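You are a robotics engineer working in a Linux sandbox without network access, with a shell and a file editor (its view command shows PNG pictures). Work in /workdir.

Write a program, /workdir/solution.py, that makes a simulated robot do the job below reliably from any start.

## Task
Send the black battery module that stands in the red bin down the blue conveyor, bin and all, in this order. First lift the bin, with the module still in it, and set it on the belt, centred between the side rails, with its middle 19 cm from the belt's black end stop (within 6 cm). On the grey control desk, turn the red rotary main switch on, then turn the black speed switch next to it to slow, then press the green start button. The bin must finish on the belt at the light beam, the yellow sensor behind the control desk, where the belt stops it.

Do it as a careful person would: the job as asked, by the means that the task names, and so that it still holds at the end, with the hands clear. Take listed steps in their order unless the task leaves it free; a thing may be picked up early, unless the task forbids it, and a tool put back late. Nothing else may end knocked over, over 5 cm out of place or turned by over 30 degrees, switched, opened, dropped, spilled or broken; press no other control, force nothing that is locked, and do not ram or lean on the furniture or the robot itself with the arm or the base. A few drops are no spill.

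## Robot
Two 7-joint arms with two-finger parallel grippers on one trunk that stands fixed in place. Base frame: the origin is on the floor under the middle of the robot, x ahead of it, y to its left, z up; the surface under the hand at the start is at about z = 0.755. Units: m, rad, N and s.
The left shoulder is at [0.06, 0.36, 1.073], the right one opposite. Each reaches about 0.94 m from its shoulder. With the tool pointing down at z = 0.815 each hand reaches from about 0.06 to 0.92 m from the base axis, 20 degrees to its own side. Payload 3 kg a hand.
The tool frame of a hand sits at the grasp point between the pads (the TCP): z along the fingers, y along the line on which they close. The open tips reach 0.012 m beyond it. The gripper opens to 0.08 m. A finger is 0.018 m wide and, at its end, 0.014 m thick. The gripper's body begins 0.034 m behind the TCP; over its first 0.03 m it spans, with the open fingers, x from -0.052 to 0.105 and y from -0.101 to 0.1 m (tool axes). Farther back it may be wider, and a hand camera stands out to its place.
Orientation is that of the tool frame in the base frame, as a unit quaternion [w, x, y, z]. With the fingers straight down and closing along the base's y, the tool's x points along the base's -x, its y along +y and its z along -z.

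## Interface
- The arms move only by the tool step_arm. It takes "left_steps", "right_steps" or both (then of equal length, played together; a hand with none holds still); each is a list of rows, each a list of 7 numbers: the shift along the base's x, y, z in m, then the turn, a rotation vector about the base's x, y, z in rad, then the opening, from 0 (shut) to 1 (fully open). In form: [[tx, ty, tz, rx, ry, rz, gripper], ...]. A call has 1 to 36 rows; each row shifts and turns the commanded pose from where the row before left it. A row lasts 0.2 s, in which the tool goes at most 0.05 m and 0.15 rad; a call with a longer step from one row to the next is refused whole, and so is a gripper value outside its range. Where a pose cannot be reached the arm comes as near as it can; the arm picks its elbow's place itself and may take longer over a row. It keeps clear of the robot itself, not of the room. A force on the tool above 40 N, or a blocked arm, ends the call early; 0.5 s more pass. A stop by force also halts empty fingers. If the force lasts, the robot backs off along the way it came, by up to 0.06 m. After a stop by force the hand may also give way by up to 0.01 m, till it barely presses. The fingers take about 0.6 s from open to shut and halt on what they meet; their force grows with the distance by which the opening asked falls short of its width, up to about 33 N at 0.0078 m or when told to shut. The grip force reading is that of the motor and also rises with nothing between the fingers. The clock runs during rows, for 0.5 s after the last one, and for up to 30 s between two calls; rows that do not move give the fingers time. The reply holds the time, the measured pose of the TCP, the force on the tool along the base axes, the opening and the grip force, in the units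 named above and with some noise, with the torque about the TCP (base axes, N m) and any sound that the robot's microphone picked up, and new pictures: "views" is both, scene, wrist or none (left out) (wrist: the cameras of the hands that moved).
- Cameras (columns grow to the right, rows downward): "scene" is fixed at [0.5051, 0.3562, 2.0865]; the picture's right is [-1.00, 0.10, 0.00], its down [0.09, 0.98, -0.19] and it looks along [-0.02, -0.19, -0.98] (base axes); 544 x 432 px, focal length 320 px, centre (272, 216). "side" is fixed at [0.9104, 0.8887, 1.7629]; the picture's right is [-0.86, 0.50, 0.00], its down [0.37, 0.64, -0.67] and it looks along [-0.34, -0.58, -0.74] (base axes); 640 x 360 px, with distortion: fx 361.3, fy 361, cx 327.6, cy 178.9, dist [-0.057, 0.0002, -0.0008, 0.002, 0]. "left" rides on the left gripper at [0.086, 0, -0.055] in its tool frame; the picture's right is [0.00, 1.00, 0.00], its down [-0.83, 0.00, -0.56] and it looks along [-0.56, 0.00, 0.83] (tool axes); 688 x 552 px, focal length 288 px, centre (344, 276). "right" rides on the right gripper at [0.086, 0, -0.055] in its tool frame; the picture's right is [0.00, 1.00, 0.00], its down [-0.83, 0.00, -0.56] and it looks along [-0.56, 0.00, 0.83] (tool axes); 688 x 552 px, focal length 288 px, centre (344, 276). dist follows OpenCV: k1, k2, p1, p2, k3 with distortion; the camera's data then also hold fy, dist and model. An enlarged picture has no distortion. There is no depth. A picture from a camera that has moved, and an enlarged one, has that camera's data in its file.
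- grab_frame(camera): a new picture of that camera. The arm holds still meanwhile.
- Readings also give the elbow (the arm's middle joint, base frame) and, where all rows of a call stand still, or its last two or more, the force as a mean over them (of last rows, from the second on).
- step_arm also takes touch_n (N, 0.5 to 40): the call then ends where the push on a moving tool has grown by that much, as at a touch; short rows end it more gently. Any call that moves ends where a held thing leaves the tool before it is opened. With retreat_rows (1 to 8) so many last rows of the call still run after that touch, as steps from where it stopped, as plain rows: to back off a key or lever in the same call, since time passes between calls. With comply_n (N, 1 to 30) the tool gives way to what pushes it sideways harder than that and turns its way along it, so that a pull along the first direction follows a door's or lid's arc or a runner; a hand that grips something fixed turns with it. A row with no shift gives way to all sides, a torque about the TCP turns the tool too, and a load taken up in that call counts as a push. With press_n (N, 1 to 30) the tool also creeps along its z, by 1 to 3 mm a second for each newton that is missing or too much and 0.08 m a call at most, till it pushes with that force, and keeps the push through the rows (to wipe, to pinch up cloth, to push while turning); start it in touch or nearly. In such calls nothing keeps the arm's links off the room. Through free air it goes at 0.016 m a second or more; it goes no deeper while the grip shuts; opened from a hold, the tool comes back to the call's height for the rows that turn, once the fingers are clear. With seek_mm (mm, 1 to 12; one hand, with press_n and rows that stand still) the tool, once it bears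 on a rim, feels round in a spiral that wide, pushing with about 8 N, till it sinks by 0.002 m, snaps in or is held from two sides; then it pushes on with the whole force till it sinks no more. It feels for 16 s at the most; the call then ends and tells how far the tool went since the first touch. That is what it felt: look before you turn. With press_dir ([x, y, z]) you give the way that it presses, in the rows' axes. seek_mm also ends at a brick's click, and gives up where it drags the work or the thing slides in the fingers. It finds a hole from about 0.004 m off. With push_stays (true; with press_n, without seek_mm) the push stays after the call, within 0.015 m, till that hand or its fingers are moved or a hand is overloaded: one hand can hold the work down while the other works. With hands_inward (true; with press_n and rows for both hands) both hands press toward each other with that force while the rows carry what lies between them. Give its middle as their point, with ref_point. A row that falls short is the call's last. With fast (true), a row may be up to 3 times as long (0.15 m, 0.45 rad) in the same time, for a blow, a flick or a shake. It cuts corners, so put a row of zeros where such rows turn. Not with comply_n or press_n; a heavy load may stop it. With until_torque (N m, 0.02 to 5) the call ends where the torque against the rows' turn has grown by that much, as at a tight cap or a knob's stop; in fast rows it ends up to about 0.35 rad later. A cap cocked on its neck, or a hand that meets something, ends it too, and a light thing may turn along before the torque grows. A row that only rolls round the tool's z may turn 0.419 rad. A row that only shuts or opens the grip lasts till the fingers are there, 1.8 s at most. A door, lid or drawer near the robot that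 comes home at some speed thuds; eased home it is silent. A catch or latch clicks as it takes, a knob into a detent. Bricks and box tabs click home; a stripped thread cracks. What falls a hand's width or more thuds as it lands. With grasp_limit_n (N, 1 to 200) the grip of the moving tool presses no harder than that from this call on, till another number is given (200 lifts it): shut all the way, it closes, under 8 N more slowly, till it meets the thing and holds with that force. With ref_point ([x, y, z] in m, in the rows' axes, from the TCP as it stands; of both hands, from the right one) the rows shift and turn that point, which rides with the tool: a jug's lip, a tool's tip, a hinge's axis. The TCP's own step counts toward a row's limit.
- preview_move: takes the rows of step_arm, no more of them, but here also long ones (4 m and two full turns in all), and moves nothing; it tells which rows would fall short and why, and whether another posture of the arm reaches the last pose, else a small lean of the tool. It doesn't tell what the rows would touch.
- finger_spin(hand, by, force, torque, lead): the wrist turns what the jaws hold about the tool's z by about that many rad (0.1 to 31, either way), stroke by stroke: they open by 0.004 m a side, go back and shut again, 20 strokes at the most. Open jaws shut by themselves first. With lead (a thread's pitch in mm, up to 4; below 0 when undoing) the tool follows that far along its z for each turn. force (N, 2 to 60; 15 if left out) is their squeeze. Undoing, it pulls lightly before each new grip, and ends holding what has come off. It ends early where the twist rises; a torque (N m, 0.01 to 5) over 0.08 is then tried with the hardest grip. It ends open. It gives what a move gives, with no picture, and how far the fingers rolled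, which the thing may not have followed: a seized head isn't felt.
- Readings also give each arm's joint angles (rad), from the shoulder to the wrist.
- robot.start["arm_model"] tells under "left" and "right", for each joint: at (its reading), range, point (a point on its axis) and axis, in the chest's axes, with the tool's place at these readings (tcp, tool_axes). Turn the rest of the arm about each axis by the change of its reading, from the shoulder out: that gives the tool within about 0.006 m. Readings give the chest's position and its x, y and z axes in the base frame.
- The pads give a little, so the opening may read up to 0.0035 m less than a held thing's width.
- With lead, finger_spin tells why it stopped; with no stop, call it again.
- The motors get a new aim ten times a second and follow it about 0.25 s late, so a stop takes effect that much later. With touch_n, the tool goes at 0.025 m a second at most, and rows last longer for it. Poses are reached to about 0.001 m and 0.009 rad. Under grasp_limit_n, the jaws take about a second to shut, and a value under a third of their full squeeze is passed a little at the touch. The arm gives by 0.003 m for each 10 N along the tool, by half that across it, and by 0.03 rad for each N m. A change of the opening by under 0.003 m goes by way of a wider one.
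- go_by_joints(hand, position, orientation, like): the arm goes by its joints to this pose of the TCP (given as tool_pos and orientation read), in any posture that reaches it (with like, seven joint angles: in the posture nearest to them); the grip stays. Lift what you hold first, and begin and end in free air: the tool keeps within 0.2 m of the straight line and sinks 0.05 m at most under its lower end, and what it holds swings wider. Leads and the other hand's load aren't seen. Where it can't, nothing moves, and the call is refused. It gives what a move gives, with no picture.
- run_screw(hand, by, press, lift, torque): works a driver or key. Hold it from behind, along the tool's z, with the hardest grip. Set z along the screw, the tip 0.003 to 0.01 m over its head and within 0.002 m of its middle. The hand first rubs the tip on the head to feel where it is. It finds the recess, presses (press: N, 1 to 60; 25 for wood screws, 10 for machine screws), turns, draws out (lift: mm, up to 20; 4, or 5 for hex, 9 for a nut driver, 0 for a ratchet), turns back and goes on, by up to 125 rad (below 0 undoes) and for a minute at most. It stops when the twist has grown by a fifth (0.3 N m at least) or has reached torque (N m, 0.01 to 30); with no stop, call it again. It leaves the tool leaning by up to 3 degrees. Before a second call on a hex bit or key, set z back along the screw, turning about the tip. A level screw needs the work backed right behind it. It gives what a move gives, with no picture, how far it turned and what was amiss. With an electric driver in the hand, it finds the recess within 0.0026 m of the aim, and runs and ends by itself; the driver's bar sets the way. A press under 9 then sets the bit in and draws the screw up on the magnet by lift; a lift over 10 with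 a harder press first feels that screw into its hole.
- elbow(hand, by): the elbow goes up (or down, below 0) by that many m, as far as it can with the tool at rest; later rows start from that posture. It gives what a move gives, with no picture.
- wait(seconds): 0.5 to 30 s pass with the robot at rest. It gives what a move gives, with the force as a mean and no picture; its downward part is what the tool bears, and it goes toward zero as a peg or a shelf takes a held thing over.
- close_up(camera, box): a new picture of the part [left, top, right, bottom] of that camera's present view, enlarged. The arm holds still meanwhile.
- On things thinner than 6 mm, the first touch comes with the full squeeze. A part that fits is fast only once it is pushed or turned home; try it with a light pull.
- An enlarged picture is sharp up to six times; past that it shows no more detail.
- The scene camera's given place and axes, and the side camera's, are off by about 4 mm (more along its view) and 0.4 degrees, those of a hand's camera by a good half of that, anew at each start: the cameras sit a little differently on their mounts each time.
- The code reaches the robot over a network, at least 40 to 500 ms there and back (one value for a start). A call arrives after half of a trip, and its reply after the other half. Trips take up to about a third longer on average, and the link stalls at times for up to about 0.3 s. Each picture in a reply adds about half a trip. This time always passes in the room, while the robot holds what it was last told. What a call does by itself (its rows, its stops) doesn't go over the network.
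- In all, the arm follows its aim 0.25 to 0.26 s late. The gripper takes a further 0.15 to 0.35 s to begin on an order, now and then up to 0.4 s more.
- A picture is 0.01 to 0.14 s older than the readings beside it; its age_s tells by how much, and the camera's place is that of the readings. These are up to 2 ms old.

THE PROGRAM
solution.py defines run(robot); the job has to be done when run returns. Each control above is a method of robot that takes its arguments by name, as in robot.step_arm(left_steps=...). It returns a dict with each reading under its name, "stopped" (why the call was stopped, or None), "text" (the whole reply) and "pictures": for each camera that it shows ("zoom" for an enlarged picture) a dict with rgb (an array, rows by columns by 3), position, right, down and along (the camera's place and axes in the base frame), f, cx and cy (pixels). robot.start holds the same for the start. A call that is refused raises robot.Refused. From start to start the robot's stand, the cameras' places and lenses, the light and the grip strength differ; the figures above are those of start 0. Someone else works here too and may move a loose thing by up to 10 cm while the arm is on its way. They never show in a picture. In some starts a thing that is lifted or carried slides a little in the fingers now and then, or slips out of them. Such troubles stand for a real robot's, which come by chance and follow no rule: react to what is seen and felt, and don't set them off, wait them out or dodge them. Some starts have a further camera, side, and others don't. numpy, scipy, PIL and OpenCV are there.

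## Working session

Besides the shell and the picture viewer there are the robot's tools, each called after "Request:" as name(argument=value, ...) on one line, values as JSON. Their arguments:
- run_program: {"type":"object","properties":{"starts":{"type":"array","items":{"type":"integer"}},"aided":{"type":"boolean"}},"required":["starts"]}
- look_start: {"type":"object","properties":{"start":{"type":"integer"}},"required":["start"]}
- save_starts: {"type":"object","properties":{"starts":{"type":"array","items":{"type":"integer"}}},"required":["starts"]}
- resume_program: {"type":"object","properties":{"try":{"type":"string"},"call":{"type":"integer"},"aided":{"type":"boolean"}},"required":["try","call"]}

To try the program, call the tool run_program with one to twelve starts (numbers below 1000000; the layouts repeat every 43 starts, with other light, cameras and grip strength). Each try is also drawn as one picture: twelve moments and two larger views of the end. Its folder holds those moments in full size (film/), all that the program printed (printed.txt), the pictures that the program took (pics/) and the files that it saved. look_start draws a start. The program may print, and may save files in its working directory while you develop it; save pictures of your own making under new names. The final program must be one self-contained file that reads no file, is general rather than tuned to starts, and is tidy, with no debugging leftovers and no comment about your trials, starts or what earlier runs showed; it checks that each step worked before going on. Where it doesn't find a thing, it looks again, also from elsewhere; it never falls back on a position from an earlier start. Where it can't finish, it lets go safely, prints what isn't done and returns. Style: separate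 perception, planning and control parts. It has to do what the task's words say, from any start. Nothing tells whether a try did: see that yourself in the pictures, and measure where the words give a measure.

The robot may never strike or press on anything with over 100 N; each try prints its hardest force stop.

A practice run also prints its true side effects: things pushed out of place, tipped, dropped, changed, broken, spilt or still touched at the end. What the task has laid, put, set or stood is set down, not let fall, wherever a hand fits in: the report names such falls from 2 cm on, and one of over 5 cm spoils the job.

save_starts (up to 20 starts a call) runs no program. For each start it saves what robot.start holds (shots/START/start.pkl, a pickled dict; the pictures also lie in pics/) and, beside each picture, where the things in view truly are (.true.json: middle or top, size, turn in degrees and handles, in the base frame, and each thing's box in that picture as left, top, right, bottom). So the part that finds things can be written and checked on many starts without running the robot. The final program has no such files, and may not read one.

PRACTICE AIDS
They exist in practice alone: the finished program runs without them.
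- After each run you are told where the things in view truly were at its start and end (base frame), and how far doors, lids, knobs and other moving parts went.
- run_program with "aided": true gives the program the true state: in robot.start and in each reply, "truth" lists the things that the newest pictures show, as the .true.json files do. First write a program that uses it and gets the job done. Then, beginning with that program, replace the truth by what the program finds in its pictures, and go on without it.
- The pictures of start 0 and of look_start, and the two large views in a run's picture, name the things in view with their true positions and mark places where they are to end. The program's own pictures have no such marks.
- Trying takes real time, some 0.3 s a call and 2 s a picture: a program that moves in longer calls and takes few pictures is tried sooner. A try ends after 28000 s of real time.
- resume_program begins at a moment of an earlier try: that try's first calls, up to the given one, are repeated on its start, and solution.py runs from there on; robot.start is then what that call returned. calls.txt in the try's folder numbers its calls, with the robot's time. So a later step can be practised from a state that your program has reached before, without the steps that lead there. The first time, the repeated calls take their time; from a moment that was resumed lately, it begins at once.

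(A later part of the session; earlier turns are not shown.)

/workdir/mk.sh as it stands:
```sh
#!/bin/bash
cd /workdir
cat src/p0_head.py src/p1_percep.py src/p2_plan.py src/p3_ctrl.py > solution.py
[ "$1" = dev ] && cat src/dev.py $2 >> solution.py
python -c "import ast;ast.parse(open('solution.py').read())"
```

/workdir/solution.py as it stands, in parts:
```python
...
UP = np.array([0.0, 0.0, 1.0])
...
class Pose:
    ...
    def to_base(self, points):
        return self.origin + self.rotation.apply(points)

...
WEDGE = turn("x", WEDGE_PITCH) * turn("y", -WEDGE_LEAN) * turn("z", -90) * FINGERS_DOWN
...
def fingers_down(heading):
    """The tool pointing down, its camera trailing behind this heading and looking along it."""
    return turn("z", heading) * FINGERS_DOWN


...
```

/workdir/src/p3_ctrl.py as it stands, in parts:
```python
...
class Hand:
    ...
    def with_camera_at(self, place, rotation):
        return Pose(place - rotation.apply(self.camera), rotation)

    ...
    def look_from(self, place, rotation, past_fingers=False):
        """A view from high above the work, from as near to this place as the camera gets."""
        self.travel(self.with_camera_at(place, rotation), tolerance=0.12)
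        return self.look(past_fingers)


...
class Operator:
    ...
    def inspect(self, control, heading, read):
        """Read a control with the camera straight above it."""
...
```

```bash
cd /workdir && sed -n 330,760p solution.py
```

```text
        pose = guess.nudged(x)
        return ([pose.to_base(face) for face in BIN_FACES], pose.to_base(BIN_EDGES[0]),
                pose.rotation.apply(BIN_EDGES[1]))

    x, agreement = fit_outline([view], "red", shape, slack)
    return guess.nudged(x), agreement


def track_bin(view, expected):
    """The pose of the bin in the hand, where it may sink and swing, and how well that fits."""
    return fit_bin(view, expected, (0.01, 0.01, 0.02, 0.15, 0.15, 0.1))


def spot_bin(view):
    """A rough pose of the red bin, from any camera."""
    for patch in find_patches(view, view.mask("red"), WORK_HEIGHT + 0.7 * BIN_RIM[2], 0.006):
        if patch.length < 0.5:
            return Pose(patch.centre * [1, 1, 0] + WORK_HEIGHT * UP, turn("z", patch.direction - 90))
    return None


def bin_cover(view, pose):
    return view.paint([pose.to_base(face) for face in BIN_FACES])


def bin_mismatch(view, pose):
    """The red that spills over the bin's outline, and what is bright but not red inside it,
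    as a share of the bin's area in the picture."""
    cover = bin_cover(view, pose) > 0
    _, labels = cv2.connectedComponents(view.mask("red"))
    red = np.isin(labels, np.unique(labels[cover & (labels > 0)]))
    if red.sum() <= 0.35 * cover.sum():
        return 1.0
    hollow = cover & (view.mask("red", FAINT) == 0) & (view.grey > 0.6 * np.median(view.grey))
    return ((red & ~cover).sum() + hollow.sum()) / cover.sum()


def measure_bin(view, last=None):
    """The pose of the standing bin in a near view, or None if no pose explains the picture.

    The bin is taken to stand level unless a tilt explains the picture clearly better.
    """
    guesses = [] if last is None else [last]
    rough = spot_bin(view)
    if rough is not None:
        guesses += [Pose(rough.origin, turn("z", by) * rough.rotation) for by in (0, 180)]
    fits = []
    for guess in guesses:
        upright = Pose(guess.origin, turn("z", guess.yaw))
        level = fit_bin(view, upright, (0.05, 0.05, 0.02, 1e-4, 1e-4, 0.3))
        start = guess if guess.tilt > 1 else level[0]
        tilted = fit_bin(view, start, (0.03, 0.03, 0.03, 0.15, 0.15, 0.1))
        for (pose, agreement), handicap in ((level, 0.0), (tilted, 0.12)):
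            mismatch = bin_mismatch(view, pose)
            if agreement > 0.45 and mismatch < 0.25 and pose.tilt < 25:
                fits.append((agreement - 5 * mismatch - handicap, pose))
    return max(fits, key=lambda fit: fit[0])[1] if fits else None


def module_rings(place, heights, radius=MODULE_RADIUS):
    """Rings of points round the module that stands at this place of the bin's floor."""
    angles = np.linspace(0, 2 * np.pi, 32, endpoint=False)
    ring = place + radius * np.column_stack([np.cos(angles), np.sin(angles)])
    return np.vstack([np.column_stack([ring, np.full(len(ring), z)]) for z in heights])


def find_module(view, bin_pose):
    """Where the module stands on the bin's floor, by its round lid; None if no lid is seen."""
    not_red = np.clip(2 - view.score("red") / COLOUR_LEVELS["red"], 0, 1)
    dark = view.grey < 0.6 * np.median(view.grey)
    evidence = np.where(bin_cover(view, bin_pose), not_red, dark).astype(np.float32)
    lid = np.vstack([module_rings(0, [MODULE_TOP], share * LID_RADIUS) for share in (0.5, 0.8, 0.96)])
    around = np.vstack([module_rings(0, [MODULE_TOP], share * LID_RADIUS) for share in (1.04, 1.2)])

    def share_on_module(points, places):
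        moved = points + np.pad(places, ((0, 0), (0, 1)))[:, None]
        pixels = view.project(bin_pose.to_base(moved.reshape(-1, 3)))
        return (sample(evidence, pixels) * view.contains(pixels)).reshape(len(places), -1).mean(axis=1)

    room = np.subtract(BIN_RIM[:2], MODULE_RADIUS)
    best, span = np.zeros(2), room
    for step in (0.005, 0.001):
        xs, ys = np.meshgrid(*(np.arange(-half, half + step / 2, step) for half in span))
        places = np.clip(best + np.column_stack([xs.ravel(), ys.ravel()]), -room, room)
        inside, outside = share_on_module(lid, places), share_on_module(around, places)
        index = np.argmax(inside - 0.5 * outside)
        best, span = places[index], (step, step)
    return best if inside[index] > 0.8 and outside[index] < 0.7 else None


# ---- The conveyor

@dataclass
class Belt:
    """The belt's frame has its origin in the middle of the end stop's foot; it runs towards -y."""
    pose: Pose
    half_width: float


def stop_is_black(view, belt):
    """Whether a black band closes the belt at its origin."""
    across = np.linspace(-0.6, 0.6, 9) * belt.half_width

    def band(image, along):
        pixels = view.project(belt.pose.to_base([(x, along, 0.0) for x in across]))
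        return np.median(sample(image, pixels)) if view.contains(pixels).all() else np.nan

    beyond = np.array([band(view.grey, along) for along in np.arange(0.0, 0.04, 0.004)])
    return bool(band(view.score("violet"), -0.03) > COLOUR_LEVELS["violet"]
                and np.any(beyond < 0.65 * band(view.grey, -0.06)))


def spot_belt(view):
    """A rough frame of the blue belt, from any camera that sees its end stop."""
    mask = cv2.morphologyEx(view.mask("violet"), cv2.MORPH_OPEN, np.ones((5, 5)))
    for patch in find_patches(view, mask, WORK_HEIGHT, 0.03):
        if not 0.12 < patch.width < 0.4:
            continue
        for direction in (patch.direction, patch.direction + 180):
            rotation = turn("z", direction - 90)
            end = patch.centre + rotation.apply([0, patch.length / 2, 0])
            belt = Belt(Pose(end, rotation), patch.width / 2)
            if stop_is_black(view, belt):
                return belt
    return None


def measure_belt(views, guess):
    """The belt's frame and width, from views at different heights above its end."""
    along, across = np.linspace(-0.45, -0.02, 60), np.linspace(-0.8, 0.8, 30)
    edges = np.array([(side, y, 0) for side in (-1, 1) for y in along] + [(x, 0, 0) for x in across])
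    directions = np.array([(0.0, 1.0, 0.0)] * 2 * len(along) + [(1.0, 0.0, 0.0)] * len(across))
    sheet = np.array([(-1, 0, 0), (1, 0, 0), (1, -1, 0), (-1, -1, 0)])

    def belt_at(x):
        return Belt(guess.pose.nudged([*x[:3], 0, 0, x[3]]), guess.half_width + x[4])

    def shape(x):
        belt = belt_at(x)
        stretch = np.array([belt.half_width, 1, 1])
        return ([belt.pose.to_base(sheet * stretch)], belt.pose.to_base(edges * stretch),
                belt.pose.rotation.apply(directions))

    x, agreement = fit_outline(views, "violet", shape, (0.05, 0.05, 0.05, 0.1, 0.03))
    belt = belt_at(x)
    return belt if agreement > 0.6 and all(stop_is_black(view, belt) for view in views) else None


def spot_sensor(view, belt, desk_middle):
    """How far along the belt (its y) the yellow sensor behind the desk stands."""
    desk = belt.pose.to_local(desk_middle)
    places = [belt.pose.to_local(patch.centre)
              for patch in find_patches(view, view.mask("yellow"), belt.pose.origin[2] + 0.06, 3e-5)
              if patch.length < 0.08]
    behind = [y for x, y, _ in places
              if 0 < -np.sign(desk[0]) * x - belt.half_width < 0.1 and abs(y - desk[1]) < 0.25]
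    return min(behind, key=lambda y: abs(y - desk[1]), default=None)


# ---- The control desk

@dataclass
class Desk:
    """The tops of the three controls, and the bearing of 'away from the operator'."""
    main_switch: np.ndarray
    speed_switch: np.ndarray
    start_button: np.ndarray

    @property
    def ahead(self):
        return bearing(self.start_button - self.main_switch) - 90.0

    @property
    def middle(self):
        return (self.main_switch + self.start_button) / 2


@dataclass
class Reading:
    """The middle of a control's top and, for a knob, the bearing of its white pointer."""
    centre: np.ndarray
    pointer: float = 0.0


def small_patches(view, mask, height):
    """Patches of about the size of a knob or a button."""
    return [patch for patch in find_patches(view, mask, height, 1e-4) if patch.length < 0.07]


def spot_desk(view, height=WORK_HEIGHT + 0.02):
    """The row of controls that leads from a red knob over black ones to a green button."""
    dark = (view.rgb.max(axis=2) < 0.5 * np.median(view.grey)).astype(np.uint8)
    blacks = small_patches(view, dark & (1 - view.mask("red")), height)
    best, best_count = None, 1
    for green in small_patches(view, view.mask("green"), height):
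        for red in small_patches(view, view.mask("red"), height):
            length = np.linalg.norm(green.centre - red.centre)
            row = Pose(red.centre, turn("z", bearing(green.centre - red.centre)))
            between = sorted((x, index) for index, black in enumerate(blacks)
                             for x, y, _ in [row.to_local(black.centre)]
                             if 0.035 < x < length - 0.03 and abs(y) < 0.012)
            if length < 0.5 and len(between) > best_count and between[0][0] < 0.1:
                best = Desk(red.centre, blacks[between[0][1]].centre, green.centre)
                best_count = len(between)
    return best


def measure_desk(sightings):
    """The tops of the controls in space, from (view, rough desk) pairs seen from apart."""
    views, desks = zip(*sightings)
    if any(desk is None for desk in desks):
        return None

    def in_space(places):
        return triangulate([(view, view.project(place)) for view, place in zip(views, places)])

    tops = []
    for name, read, rise in (("main_switch", read_knob, 0.01), ("speed_switch", read_knob, 0.01),
                             ("start_button", read_button, 0.0)):
        middle, _ = in_space([getattr(desk, name) for desk in desks])
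        readings = [read(view, middle + rise * UP) for view in views]
        if any(reading is None for reading in readings):
            return None
        top, miss = in_space([reading.centre for reading in readings])
        if miss > 0.003:
            return None
        tops.append(top)
    return Desk(*tops)


def centre_of_turn(first, second, degrees):
    """A thing's true place, from where it seemed to be before and after the camera went round it.

    The error of the camera's mounting turns with the hand, and so drops out.
    """
    spin = turn("z", degrees).as_matrix()[:2, :2]
    error = np.linalg.solve(spin - np.eye(2), (second - first)[:2])
    return first - np.append(error, 0.0)


def top_view(view, image, centre, half_size, grain):
    """A square of the level plane through centre; columns run along x and rows along y."""
    offsets = np.arange(-half_size, half_size + 1) * grain
    xs, ys = np.meshgrid(offsets, offsets)
    return sample(image, view.project(centre + np.dstack([xs, ys, np.zeros_like(xs)])))


def knob_template(angle, half_size, grain):
    """A knob from above with its pointer at this bearing, and the weight of each of its pixels."""
    offsets = np.arange(-half_size, half_size + 1) * grain
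    xs, ys = np.meshgrid(offsets, offsets)
    cos, sin = np.cos(np.radians(angle)), np.sin(np.radians(angle))
    along, across = xs * cos + ys * sin, abs(ys * cos - xs * sin)
    pointer = (across < 0.0012) & (along > 0.0015) & (along < KNOB_RADIUS)
    bar = (across < 0.0036) & (abs(along) < KNOB_RADIUS - 0.001)
    return cv2.GaussianBlur(pointer.astype(np.float32), (0, 0), 1.2), bar.astype(np.float32)


def read_knob(view, guess):
    """The knob near the guess, by its white pointer; None if there is none."""
    grain, half_size, reach = 0.0005, 38, 24
    whiteness = np.maximum(2 * view.rgb.min(axis=2) - view.rgb.max(axis=2), 0)
    whiteness = top_view(view, whiteness, guess, half_size + reach, grain)

    def match(angle):
        template, weight = knob_template(angle, half_size, grain)
        scores = cv2.matchTemplate(whiteness, template, cv2.TM_CCOEFF_NORMED, mask=weight)
        _, score, _, place = cv2.minMaxLoc(np.where(abs(scores) <= 1, scores, 0))
        return score, angle, place

    _, rough, _ = max(match(angle) for angle in range(0, 360, 6))
    score, angle, place = max(match(angle) for angle in range(rough - 5, rough + 6))
    if score < 0.55 or np.ptp(whiteness) < 20:
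        return None
    return Reading(guess + np.append(np.subtract(place, reach) * grain, 0.0), wrapped(angle))


def read_button(view, guess):
    """The green button near the guess; None if there is none."""
    green = top_view(view, view.score("green"), guess, 60, 0.0005)
    rows, columns = np.nonzero(green > max(0.5 * green.max(), COLOUR_LEVELS["green"]))
    if len(rows) < 400:
        return None
    return Reading(guess + np.array([columns.mean() - 60, rows.mean() - 60, 0.0]) * 0.0005)


# ----------------------------------------------------------------------------------------------
# Planning
# ----------------------------------------------------------------------------------------------

FINGERS_DOWN = Rotation.from_matrix(np.diag([-1.0, 1.0, -1.0]))
LEFT_HAND_REST = Pose(np.array([0.42, 0.42, WORK_HEIGHT + 0.33]), FINGERS_DOWN)

# A flat pinch on a wall can't bear the bin's leverage. The hand leans away from the bin, so that
# the wall is wedged between one fingertip and the root of the other finger, and it points its
# fingers towards the module, so that they hold near the balance point.
WEDGE_LEAN, WEDGE_PITCH, WEDGE_OPENING = 28.0, 15.0, 0.6
WEDGE = turn("x", WEDGE_PITCH) * turn("y", -WEDGE_LEAN) * turn("z", -90) * FINGERS_DOWN

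# Boxes of the hand in its tool frame, as (lowest corner, highest corner).
HAND_BOXES = np.array([
    [(-PALM_HALF_THICKNESS, -PALM_HALF_SPAN, -0.2), (PALM_HALF_THICKNESS, PALM_HALF_SPAN, -PALM_DEPTH)],
    [(-0.009, -0.04, -PALM_DEPTH), (0.009, 0.04, FINGER_TIP)],
    [(-0.052, -0.013, -0.2), (0.105, 0.013, -0.038)]])

CARRY_CLEARANCE = 0.02
CARRY_STEP = 0.06
LEAST_LOAD = 2.5                        # with less on the hand, the bin rests on something
# The way in over the end stop. For each place of the bin's middle along the belt: how far off the
# belt's middle line the bin may be there, and how high above the belt its floor is to be.
WAY_IN = np.array([(-LOADING_DISTANCE, 0.0, CARRY_CLEARANCE),
                   (-0.16, 0.0, END_STOP_HEIGHT + CARRY_CLEARANCE),
                   (0.03, 0.0, END_STOP_HEIGHT + CARRY_CLEARANCE),
                   (0.12, 0.015, END_STOP_HEIGHT + CARRY_CLEARANCE + 0.005),
                   (0.18, 0.02, END_STOP_HEIGHT + CARRY_CLEARANCE + 0.005),
                   (0.21, 0.04, CARRY_CLEARANCE)])

# Places of the camera in the bin's frame from which it looks down into the bin.
BIN_VIEWPOINTS = ((-0.03, 0.06, 0.36), (-0.08, 0.03, 0.33), (-0.05, 0.10, 0.31))


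def fingers_down(heading):
    """The tool pointing down, its camera trailing behind this heading and looking along it."""
    return turn("z", heading) * FINGERS_DOWN


def facing_away(bin_pose):
    """The bin's frame, turned round if need be so that its x points away from the robot."""
    flip = 180 if abs(bin_pose.yaw) > 90 else 0
    return Pose(bin_pose.origin, bin_pose.rotation * turn("z", flip))


def hand_clearance(tool, points):
    """The least distance between the hand and these points."""
    local = tool.to_local(points)[:, None]
    outside = np.maximum(HAND_BOXES[:, 0] - local, local - HAND_BOXES[:, 1])
    return np.linalg.norm(np.maximum(outside, 0), axis=2).min()


def plan_grasp(bin_pose, module):
    """The tool pose on the bin's near wall that is closest to the balance point and clear of the
    module, with the palm resting on the rim."""
    frame = facing_away(bin_pose)
    module = frame.to_local(module)[:2]
    surface = module_rings(module, np.linspace(MODULE_TOP - 0.08, MODULE_TOP, 17))
    lean, pitch = np.radians([WEDGE_LEAN, WEDGE_PITCH])
    depth = PALM_DEPTH * np.cos(pitch) / np.cos(lean) - PALM_HALF_THICKNESS * np.sin(pitch)
    candidates = [Pose(np.array([-BIN_RIM[0] - 0.002, y, BIN_RIM[2] - depth]), WEDGE)
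                  for y in np.arange(-0.11, 0.11, 0.002)]
    clear = [tool for tool in candidates if hand_clearance(tool, surface) > 0.003]
    balance = MODULE_WEIGHT_SHARE * module[1]
    return frame * min(clear or candidates[:1], key=lambda tool: abs(tool.origin[1] - balance))


def loading_pose(belt, bin_pose):
    """Where the bin is to stand on the belt, lengthwise, by the smaller turn."""
    flip = 180 if abs(wrapped(bin_pose.yaw - belt.pose.yaw)) > 90 else 0
    return belt.pose * Pose(np.array([0.0, -LOADING_DISTANCE, 0.0]), turn("z", flip))


def is_loaded(belt, bin_pose):
    error = loading_pose(belt, bin_pose).inverse() * bin_pose
    return bool(np.all(abs(error.origin) < (0.01, 0.025, 0.03))
                and abs(error.yaw) < 4 and error.tilt < 5)


def plan_carry(belt, bin_pose):
    """Level poses of the lifted bin, a short step apart, that end above the loading place.

    The bin enters lengthwise over the end stop, and so passes between the rails and posts. It
    stays just above something that would bear it all the way.
    """
    x, y, z = belt.pose.to_local(bin_pose.origin)
    stations, rooms, heights = WAY_IN.T

    def corner(across, along):
        least = z + CARRY_CLEARANCE if along > 0 else 0.0
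        return across, along, max(least, np.interp(along, stations, heights))

    corners = [corner(x, y)]
    if abs(x) > rooms[-1] + 0.01:
        y = max(y, stations[-1])
    for station in [y, *stations[stations < y - 0.01][::-1]]:
        room = np.interp(station, stations, rooms)
        corners.append(corner(np.clip(x, -room, room), station))
    corners = np.array(corners + [corner(0.0, -LOADING_DISTANCE)])
    places = [corners[0]]
    for a, b in zip(corners, corners[1:]):
        count = int(np.ceil(np.linalg.norm(b - a) / CARRY_STEP))
        places += [a + (b - a) * (k + 1) / count for k in range(count)]
    goal = loading_pose(belt, bin_pose)
    skew = wrapped(bin_pose.yaw - goal.yaw)
    return [Pose(belt.pose.to_base(place),
                 turn("z", goal.yaw + np.sign(skew) * max(0.0, abs(skew) - 15.0 * k)))
            for k, place in enumerate(places + places[-1:])]


def plan_retreat(bin_pose, behind, ahead):
    """A level pose a little way back, for a bin that was stopped between these two poses."""
    place = bin_pose.origin + np.clip(behind.origin - bin_pose.origin, -0.012, 0.012)
    place[2] = max(behind.origin[2], ahead.origin[2])
    return Pose(place, turn("z", bin_pose.yaw))


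def hold_is_failing(first, now):
    """Whether the bin has slid or swung too far in the fingers; both poses are in the tool frame."""
    slide = np.linalg.norm(now.inverse().origin - first.inverse().origin)
    return slide > 0.015 or np.degrees((now.rotation * first.rotation.inv()).magnitude()) > 12


def search_places(side):
    """Camera places from which one hand overlooks its half of the workplace."""
    sign = 1 if side == "left" else -1
    return [np.array([x, sign * y, WORK_HEIGHT + 0.45])
            for x, y in ((0.4, 0.5), (0.4, 0.2), (0.55, 0.35), (0.3, 0.35), (0.4, 0.0))]


# ----------------------------------------------------------------------------------------------
# Control
# ----------------------------------------------------------------------------------------------

class Setback(Exception):
    """A step didn't work; the message says which."""


def attempt(times, step, *arguments):
    """Run a step again after a setback, this many times at most."""
    for left in reversed(range(times)):
        try:
            return step(*arguments)
        except Setback as setback:
```

```bash
cd /workdir && sed -n 760,1180p solution.py
```

```text
        except Setback as setback:
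            if not left:
                raise
            print(f"Trying again: {setback}.")


class Hand:
    """One arm with its gripper and camera."""

    def __init__(self, robot, side):
        self.robot, self.side = robot, side
        self.reply = robot.start
        self.opening = min(1.0, self.gap / FULL_OPENING)
        self.camera = self.pose.to_local(robot.start["pictures"][side]["position"])

    def _reading(self, name):
        return self.reply[f"{self.side}_{name}"]

    @property
    def pose(self):
        return Pose(np.array(self._reading("tool_pos")),
                    Rotation.from_quat(np.roll(self._reading("orientation"), -1)))

    @property
    def gap(self):
        return self._reading("finger_gap")

    @property
    def load(self):
        """The weight that the hand bears; below zero it presses down."""
        return -self._reading("ft_force")[2]

    def _play(self, rows, **options):
        for first in range(0, len(rows), 36):
            steps = [[*map(float, row), self.opening] for row in rows[first:first + 36]]
            self.reply = self.robot.step_arm(**{f"{self.side}_steps": steps}, **options)
            if self.reply["stopped"]:
                return False
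        return True

    def move(self, target, stride=0.04, swing=0.14, settle=0, **options):
        """Go straight to a pose, by at most stride (m) and swing (rad) a row; False if stopped."""
        shift = target.origin - self.pose.origin
        spin = (target.rotation * self.pose.rotation.inv()).as_rotvec()
        count = int(max(np.linalg.norm(shift) / stride, np.linalg.norm(spin) / swing)) + 1
        rows = [np.concatenate([shift, spin]) / count] * count + [np.zeros(6)] * settle
        return self._play(rows, **options)

    def go(self, target, tolerance=0.015, **options):
        """Move through free air and make sure of arriving."""
        self.move(target, **options)
        if np.linalg.norm(self.pose.origin - target.origin) > tolerance:
            raise Setback(f"the {self.side} hand didn't get to {target.origin.round(2)}")

    def rise_to(self, height):
        if self.pose.origin[2] < height - 0.005:
            self.move(self.pose.shifted((height - self.pose.origin[2]) * UP), stride=0.025)

    def travel(self, target, height=WORK_HEIGHT + 0.25, tolerance=0.015):
        """Go to a pose by way of a height that clears what lies between."""
        if np.linalg.norm((target.origin - self.pose.origin)[:2]) > 0.02:
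            self.rise_to(height)
            if target.origin[2] < height - 0.005:
                self.go(target.shifted((height - target.origin[2]) * UP), tolerance)
        self.go(target, tolerance)

    def grip(self, opening, **options):
        self.opening = opening
        self._play([np.zeros(6)] * 4, **options)

    def rest(self, seconds=0.5):
        self.reply = self.robot.wait(seconds=seconds)

    def with_camera_at(self, place, rotation):
        return Pose(place - rotation.apply(self.camera), rotation)

    def look(self, past_fingers=False):
        """A view from the hand's camera, cut off at the fingertips or else at the palm."""
        picture = self.robot.grab_frame(camera=self.side)["pictures"][self.side]
        edge = (PALM_HALF_THICKNESS, 0, -PALM_DEPTH) if past_fingers else (0.009, 0, FINGER_TIP)
        seen = self.pose.to_base(edge) - picture["position"]
        row = picture["cy"] + picture["f"] * (seen @ picture["down"]) / (seen @ picture["along"])
        return View(picture, int(row) - 12)

    def look_from(self, place, rotation, past_fingers=False):
        """A view from high above the work, from as near to this place as the camera gets."""
        self.travel(self.with_camera_at(place, rotation), tolerance=0.12)
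        return self.look(past_fingers)


def fixed_view(robot, camera):
    return View(robot.grab_frame(camera=camera)["pictures"][camera])


def search(hand, name, spot):
    """Look for a thing with the fixed cameras, then with the hand's camera from several places."""
    for camera in ("scene", "side"):
        if camera in hand.robot.start["pictures"]:
            found = spot(fixed_view(hand.robot, camera))
            if found is not None:
                return found
    for place in search_places(hand.side):
        for view in (hand.look_from(place, fingers_down(0)), fixed_view(hand.robot, "scene")):
            found = spot(view)
            if found is not None:
                return found
    raise Setback(f"the {name} wasn't found")


class Loader:
    """Sets the bin on the belt with the left hand."""

    def __init__(self, robot):
        self.hand = Hand(robot, "left")
        self.belt = None
        self.bin = None
        self.viewpoints = deque(BIN_VIEWPOINTS)
        self.held = None                # the bin's pose in the tool frame, while it is held
        self.extra_height = 0.0

    def load(self):
        if self.belt is None:
            attempt(2, self.find_belt)
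        attempt(10, self.place_bin)
        self.hand.travel(LEFT_HAND_REST, tolerance=0.12)

    def find_belt(self):
        rough = search(self.hand, "belt", spot_belt)
        for aside, along in ((0.0, -0.04), (-0.05, -0.02), (-0.02, -0.08)):
            views = [self.hand.look_from(rough.pose.to_base([aside, along, height]),
                                         rough.pose.rotation * WEDGE) for height in (0.42, 0.27)]
            self.belt = measure_belt(views, rough)
            if self.belt is not None:
                return
        raise Setback("the belt's end wasn't seen clearly")

    def find_bin(self):
        """Look down into the bin, from where it was last known or else from where it is spotted."""
        rough = self.bin or search(self.hand, "bin", spot_bin)
        for _ in range(4):
            frame = facing_away(Pose(rough.origin, turn("z", rough.yaw)))
            view = self.hand.look_from(frame.to_base(self.viewpoints[0]), frame.rotation * WEDGE, True)
            self.bin = measure_bin(view, self.bin)
            if self.bin is None:
                self.viewpoints.rotate()
            elif np.linalg.norm(self.bin.origin - rough.origin) < 0.05:
                return view
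            rough = self.bin or spot_bin(view) or search(self.hand, "bin", spot_bin)
        self.bin = None
        raise Setback("the bin wasn't seen clearly")

    def place_bin(self):
        """Take the bin from wherever it stands to the loading place, and check it there."""
        view = self.find_bin()
        if not is_loaded(self.belt, self.bin):
            try:
                self.grasp(view)
                self.carry()
            finally:
                self.let_go()
            view = self.find_bin()
            if not is_loaded(self.belt, self.bin):
                raise Setback("the bin doesn't stand at the loading place")
        self.locate_module(view)

    def locate_module(self, view):
        module = find_module(view, self.bin)
        if module is None:
            self.viewpoints.rotate()
            raise Setback("the module wasn't seen standing in the bin")
        return self.bin.to_base([*module, 0.0])

    def approach(self, view):
        """Bring the open fingers above the bin's wall; returns the pose for the grasp."""
        hand = self.hand
        module = self.locate_module(view)
        for height in (0.14, 0.065):
            hand.go(plan_grasp(self.bin, module).shifted(height * UP), stride=0.03)
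            view = hand.look(past_fingers=True)
            expected, self.bin = self.bin, measure_bin(view, self.bin)
            if self.bin is None or np.linalg.norm(self.bin.origin - expected.origin) > 0.02:
                raise Setback("the bin isn't where it was")
            if height > 0.1:
                module = self.locate_module(view)
        return plan_grasp(self.bin, module)

    def grasp(self, view):
        """Wedge the near wall between the fingers."""
        hand = self.hand
        hand.grip(WEDGE_OPENING)
        grasp = self.approach(view)
        hand.go(grasp.shifted(0.06 * UP), stride=0.02)
        hand.move(grasp.shifted(-0.014 * UP), stride=0.004, touch_n=4)
        if abs(hand.pose.origin[2] - grasp.origin[2]) > 0.012:
            raise Setback("the palm didn't come to rest on the bin's rim")
        hand.grip(0.0)
        if not 0.005 < hand.gap < 0.022:
            raise Setback("the fingers didn't close on the bin's wall")
        self.held = hand.pose.inverse() * self.bin

    def watch_hold(self):
        """Find the held bin again with the hand's camera."""
        hand = self.hand
        if hand.gap < 0.004:
            self.held = None
            raise Setback("the bin slipped out of the fingers")
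        for _ in range(2):
            self.bin, agreement = track_bin(hand.look(past_fingers=True), hand.pose * self.held)
            self.held = hand.pose.inverse() * self.bin
            if agreement > 0.35:
                return
        raise Setback("the bin doesn't hang in the fingers as it should")

    def check_hold(self, first_hold):
        self.watch_hold()
        if hold_is_failing(first_hold, self.held):
            raise Setback("the bin slid in the fingers")

    def bring_bin(self, pose, first_hold, **options):
        """Move the held bin to a pose and check the hold; False if the move was stopped."""
        target = pose.shifted(self.extra_height * UP) * self.held.inverse()
        arrived = self.hand.move(target, stride=0.005, swing=0.04, **options)
        self.check_hold(first_hold)
        if self.hand.load < LEAST_LOAD:
            raise Setback("the bin's weight is no longer on the hand")
        return arrived

    def carry(self):
        """Lift the bin and take it to the loading place, keeping it level as it settles.

        At a touch it is drawn back and goes on a little higher. If the hold fails, the carry ends.
        """
        route = plan_carry(self.belt, self.bin)
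        rise = route[0].origin[2] - self.bin.origin[2]
        self.watch_hold()
        first_hold = self.held
        self.hand.move(self.hand.pose.shifted(rise * UP), stride=0.004)
        self.check_hold(first_hold)
        self.bring_bin(route[0], first_hold)
        for behind, ahead in zip(route, route[1:]):
            for _ in range(4):
                if self.bring_bin(ahead, first_hold, touch_n=5):
                    break
                self.extra_height = min(self.extra_height + 0.003, 0.012)
                self.bring_bin(plan_retreat(self.bin, behind, ahead), first_hold)
            else:
                raise Setback("something is in the bin's way")

    def let_go(self):
        """Lower the bin, if it is held, until its weight is off the hand; open and draw back."""
        hand = self.hand
        if self.held is not None:
            floor = hand.pose.origin[2] - 0.08
            hand.rest()
            if hand.load > 6:
                hand.move(hand.pose.shifted(-0.07 * UP), stride=0.004, touch_n=hand.load - 2)
                hand.rest()
            while hand.load > 0.5 and hand.gap > 0.004 and hand.pose.origin[2] > floor:
                if not hand.move(hand.pose.shifted(-0.002 * UP), settle=3):
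                    break
            self.held = None
        hand.grip(WEDGE_OPENING)
        hand.rise_to(WORK_HEIGHT + 0.25)


class Operator:
    """Works the control desk with the right hand."""

    # Bearings of the pointers, counted from straight ahead, as the desk's labels give them.
    MAIN_ON, SPEED_SLOW = -45.0, 45.0
    HOVER = 0.075

    def __init__(self, robot):
        self.hand = Hand(robot, "right")
        self.desk = None

    def find_desk(self):
        """Find the controls and, by looking from two places, their heights."""
        rough = search(self.hand, "control desk", spot_desk)
        facing = turn("z", rough.ahead)
        for back, apart, height in ((0.04, 0.06, 0.28), (0.0, 0.04, 0.26), (0.08, 0.05, 0.31)):
            views = [self.hand.look_from(rough.middle + facing.apply([-back, aside, height]),
                                         facing * FINGERS_DOWN) for aside in (apart, -apart)]
            self.desk = measure_desk([(view, spot_desk(view)) for view in views])
            if self.desk is not None:
                return
        raise Setback("the controls weren't seen clearly")

    def hover(self, control, heading):
        """Go to the place straight above a control."""
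        target = Pose(control + self.HOVER * UP, fingers_down(heading))
        self.hand.travel(target, target.origin[2])

    def inspect(self, control, heading, read):
        """Read a control with the camera straight above it."""
        hand = self.hand
        target = hand.with_camera_at(control + (self.HOVER - hand.camera[2]) * UP, fingers_down(heading))
        hand.travel(target, target.origin[2])
        reading = read(hand.look(), control)
        if reading is None:
            raise Setback("a control wasn't recognised from above")
        return reading

    def turn_switch(self, name, wanted):
        hand, ahead = self.hand, self.desk.ahead
        knob = getattr(self.desk, name)
        first, second = (self.inspect(knob, ahead + by, read_knob) for by in (wanted, -wanted))
        knob, pointer = centre_of_turn(first.centre, second.centre, -2 * wanted), second.pointer
        missing = wrapped(ahead + wanted - pointer)
        if abs(missing) < 12:
            return
        heading = ahead + wrapped(2 * (pointer - ahead)) / 2
        hand.grip(0.3)
        self.hover(knob, heading)
        try:
            hand.go(Pose(knob + 0.022 * UP, fingers_down(heading)), stride=0.02)
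            grasp = knob - 0.003 * UP
            if not hand.move(Pose(grasp, fingers_down(heading)), stride=0.0015, touch_n=4):
                if hand.pose.origin[2] > knob[2] + 0.007:
                    raise Setback(f"the fingers didn't get down beside the {name.replace('_', ' ')}")
                grasp[2] = hand.pose.origin[2] + 0.004
                hand.move(Pose(grasp, fingers_down(heading)))
            hand.grip(0.0, grasp_limit_n=15)
            if not 0.005 < hand.gap < 0.015:
                raise Setback(f"the fingers didn't close on the {name.replace('_', ' ')}")
            hand.move(Pose(grasp, fingers_down(heading + missing)), swing=0.1, settle=2)
        finally:
            hand.grip(0.3)
            hand.rise_to(knob[2] + self.HOVER)
        pointer = self.inspect(knob, ahead + wanted, read_knob).pointer
        if abs(wrapped(ahead + wanted - pointer)) > 12:
            raise Setback(f"the {name.replace('_', ' ')} isn't in its position")

    def press_start(self, force):
        hand, ahead = self.hand, self.desk.ahead
        first, second = (self.inspect(self.desk.start_button, ahead + by, read_button) for by in (45, -45))
        button = centre_of_turn(first.centre, second.centre, -90)
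        hand.grip(0.0)
        self.hover(button, ahead)
        hand.go(Pose(button + 0.04 * UP, fingers_down(ahead)), stride=0.02)
        hand.move(Pose(button - 0.008 * UP, fingers_down(ahead)), stride=0.002, touch_n=force)
        hand.rise_to(button[2] + self.HOVER)

    def overlook_belt(self):
        """Draw back to a place from which the camera sees the belt behind the desk."""
        hand, facing = self.hand, turn("z", self.desk.ahead)
        place = self.desk.middle + facing.apply([-0.05, 0.0, 0.42])
        hand.travel(hand.with_camera_at(place, facing * turn("y", -20) * FINGERS_DOWN), tolerance=0.12)

    def clear_away(self):
        self.hand.grip(max(self.hand.opening, 0.3))
        self.hand.rise_to(WORK_HEIGHT + 0.25)


class Job:
    """The steps of the task in their order."""

    def __init__(self, robot):
        self.robot = robot
        self.loader, self.operator = Loader(robot), Operator(robot)
        self.steps = [("set the bin on the belt", self.loader.load),
                      ("turn the main switch on", self.switch_on),
                      ("turn the speed switch to slow", self.select_slow),
                      ("send the bin to the light beam", self.send)]

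    def switch_on(self):
        attempt(2, self.operator.find_desk)
        seen = spot_bin(fixed_view(self.robot, "scene"))
        if seen is None or np.linalg.norm(seen.origin - self.loader.bin.origin) > 0.04:
            self.loader.load()
        attempt(3, self.operator.turn_switch, "main_switch", Operator.MAIN_ON)

    def select_slow(self):
        attempt(3, self.operator.turn_switch, "speed_switch", Operator.SPEED_SLOW)

    def send(self):
        belt, operator = self.loader.belt, self.operator
        for force in (8, 12, 16):
            attempt(3, operator.press_start, force)
            operator.overlook_belt()
            place = self.wait_for_bin()
            if place < -LOADING_DISTANCE - 0.08:
                break
        else:
            raise Setback("the belt didn't start")
        beam = search(operator.hand, "yellow sensor",
                      lambda view: spot_sensor(view, belt, operator.desk.middle))
        if abs(place - BIN_RIM[1] - beam) > 0.08:
            raise Setback("the bin didn't stop at the light beam")

    def wait_for_bin(self):
        """Watch the bin until it stands still; returns its place along the belt."""
        hand, last = self.operator.hand, np.inf
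        for _ in range(20):
            hand.rest(3.0)
            seen = measure_bin(hand.look()) or search(hand, "bin", spot_bin)
            place = self.loader.belt.pose.to_local(seen.origin)[1]
            if abs(place - last) < 0.015:
                return place
            last = place
        raise Setback("the bin didn't come to rest")

    def give_up(self):
        for release in (self.loader.let_go, self.operator.clear_away):
            try:
                release()
            except self.robot.Refused as refusal:
                print(f"A hand couldn't be drawn back: {refusal}")


def run(robot):
    job = Job(robot)
    for index, (_, step) in enumerate(job.steps):
        try:
            step()
        except (Setback, robot.Refused) as problem:
            job.give_up()
            print(f"Stopped: {problem}. Not done: {'; '.join(name for name, _ in job.steps[index:])}.")
            return
    print("Done: the bin stands on the belt at the light beam.")
```

```bash
cd /workdir && python - <<'E'
import re
p='src/p3_ctrl.py'
s=open(p).read()
a="""        target = hand.with_camera_at(control + (self.HOVER - hand.camera[2]) * UP, fingers_down(heading))
"""
b="""        place = control + (self.HOVER - hand.camera[2]) * UP
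        target = hand.with_camera_at(place, fingers_down(heading))
"""
assert a in s; s=s.replace(a,b)
a="""        first, second = (self.inspect(self.desk.start_button, ahead + by, read_button) for by in (45, -45))
"""
b="""        button = self.desk.start_button
        first, second = (self.inspect(button, ahead + by, read_button) for by in (45, -45))
"""
assert a in s; s=s.replace(a,b)
a="""            view = self.hand.look_from(frame.to_base(self.viewpoints[0]), frame.rotation * WEDGE, True)
"""
b="""            place = frame.to_base(self.viewpoints[0])
            view = self.hand.look_from(place, frame.rotation * WEDGE, past_fingers=True)
"""
assert a in s; s=s.replace(a,b)
open(p,'w').write(s)
E
./mk.sh && awk 'length>104{print FILENAME": "FNR": "length}' solution.py; python -m pyflakes solution.py 2>&1 | head; python -c "import solution"; grep -n "truth\|open(\|log" solution.py
```

```text
python3.13: No module named pyflakes
444:    mask = cv2.morphologyEx(view.mask("violet"), cv2.MORPH_OPEN, np.ones((5, 5)))
```

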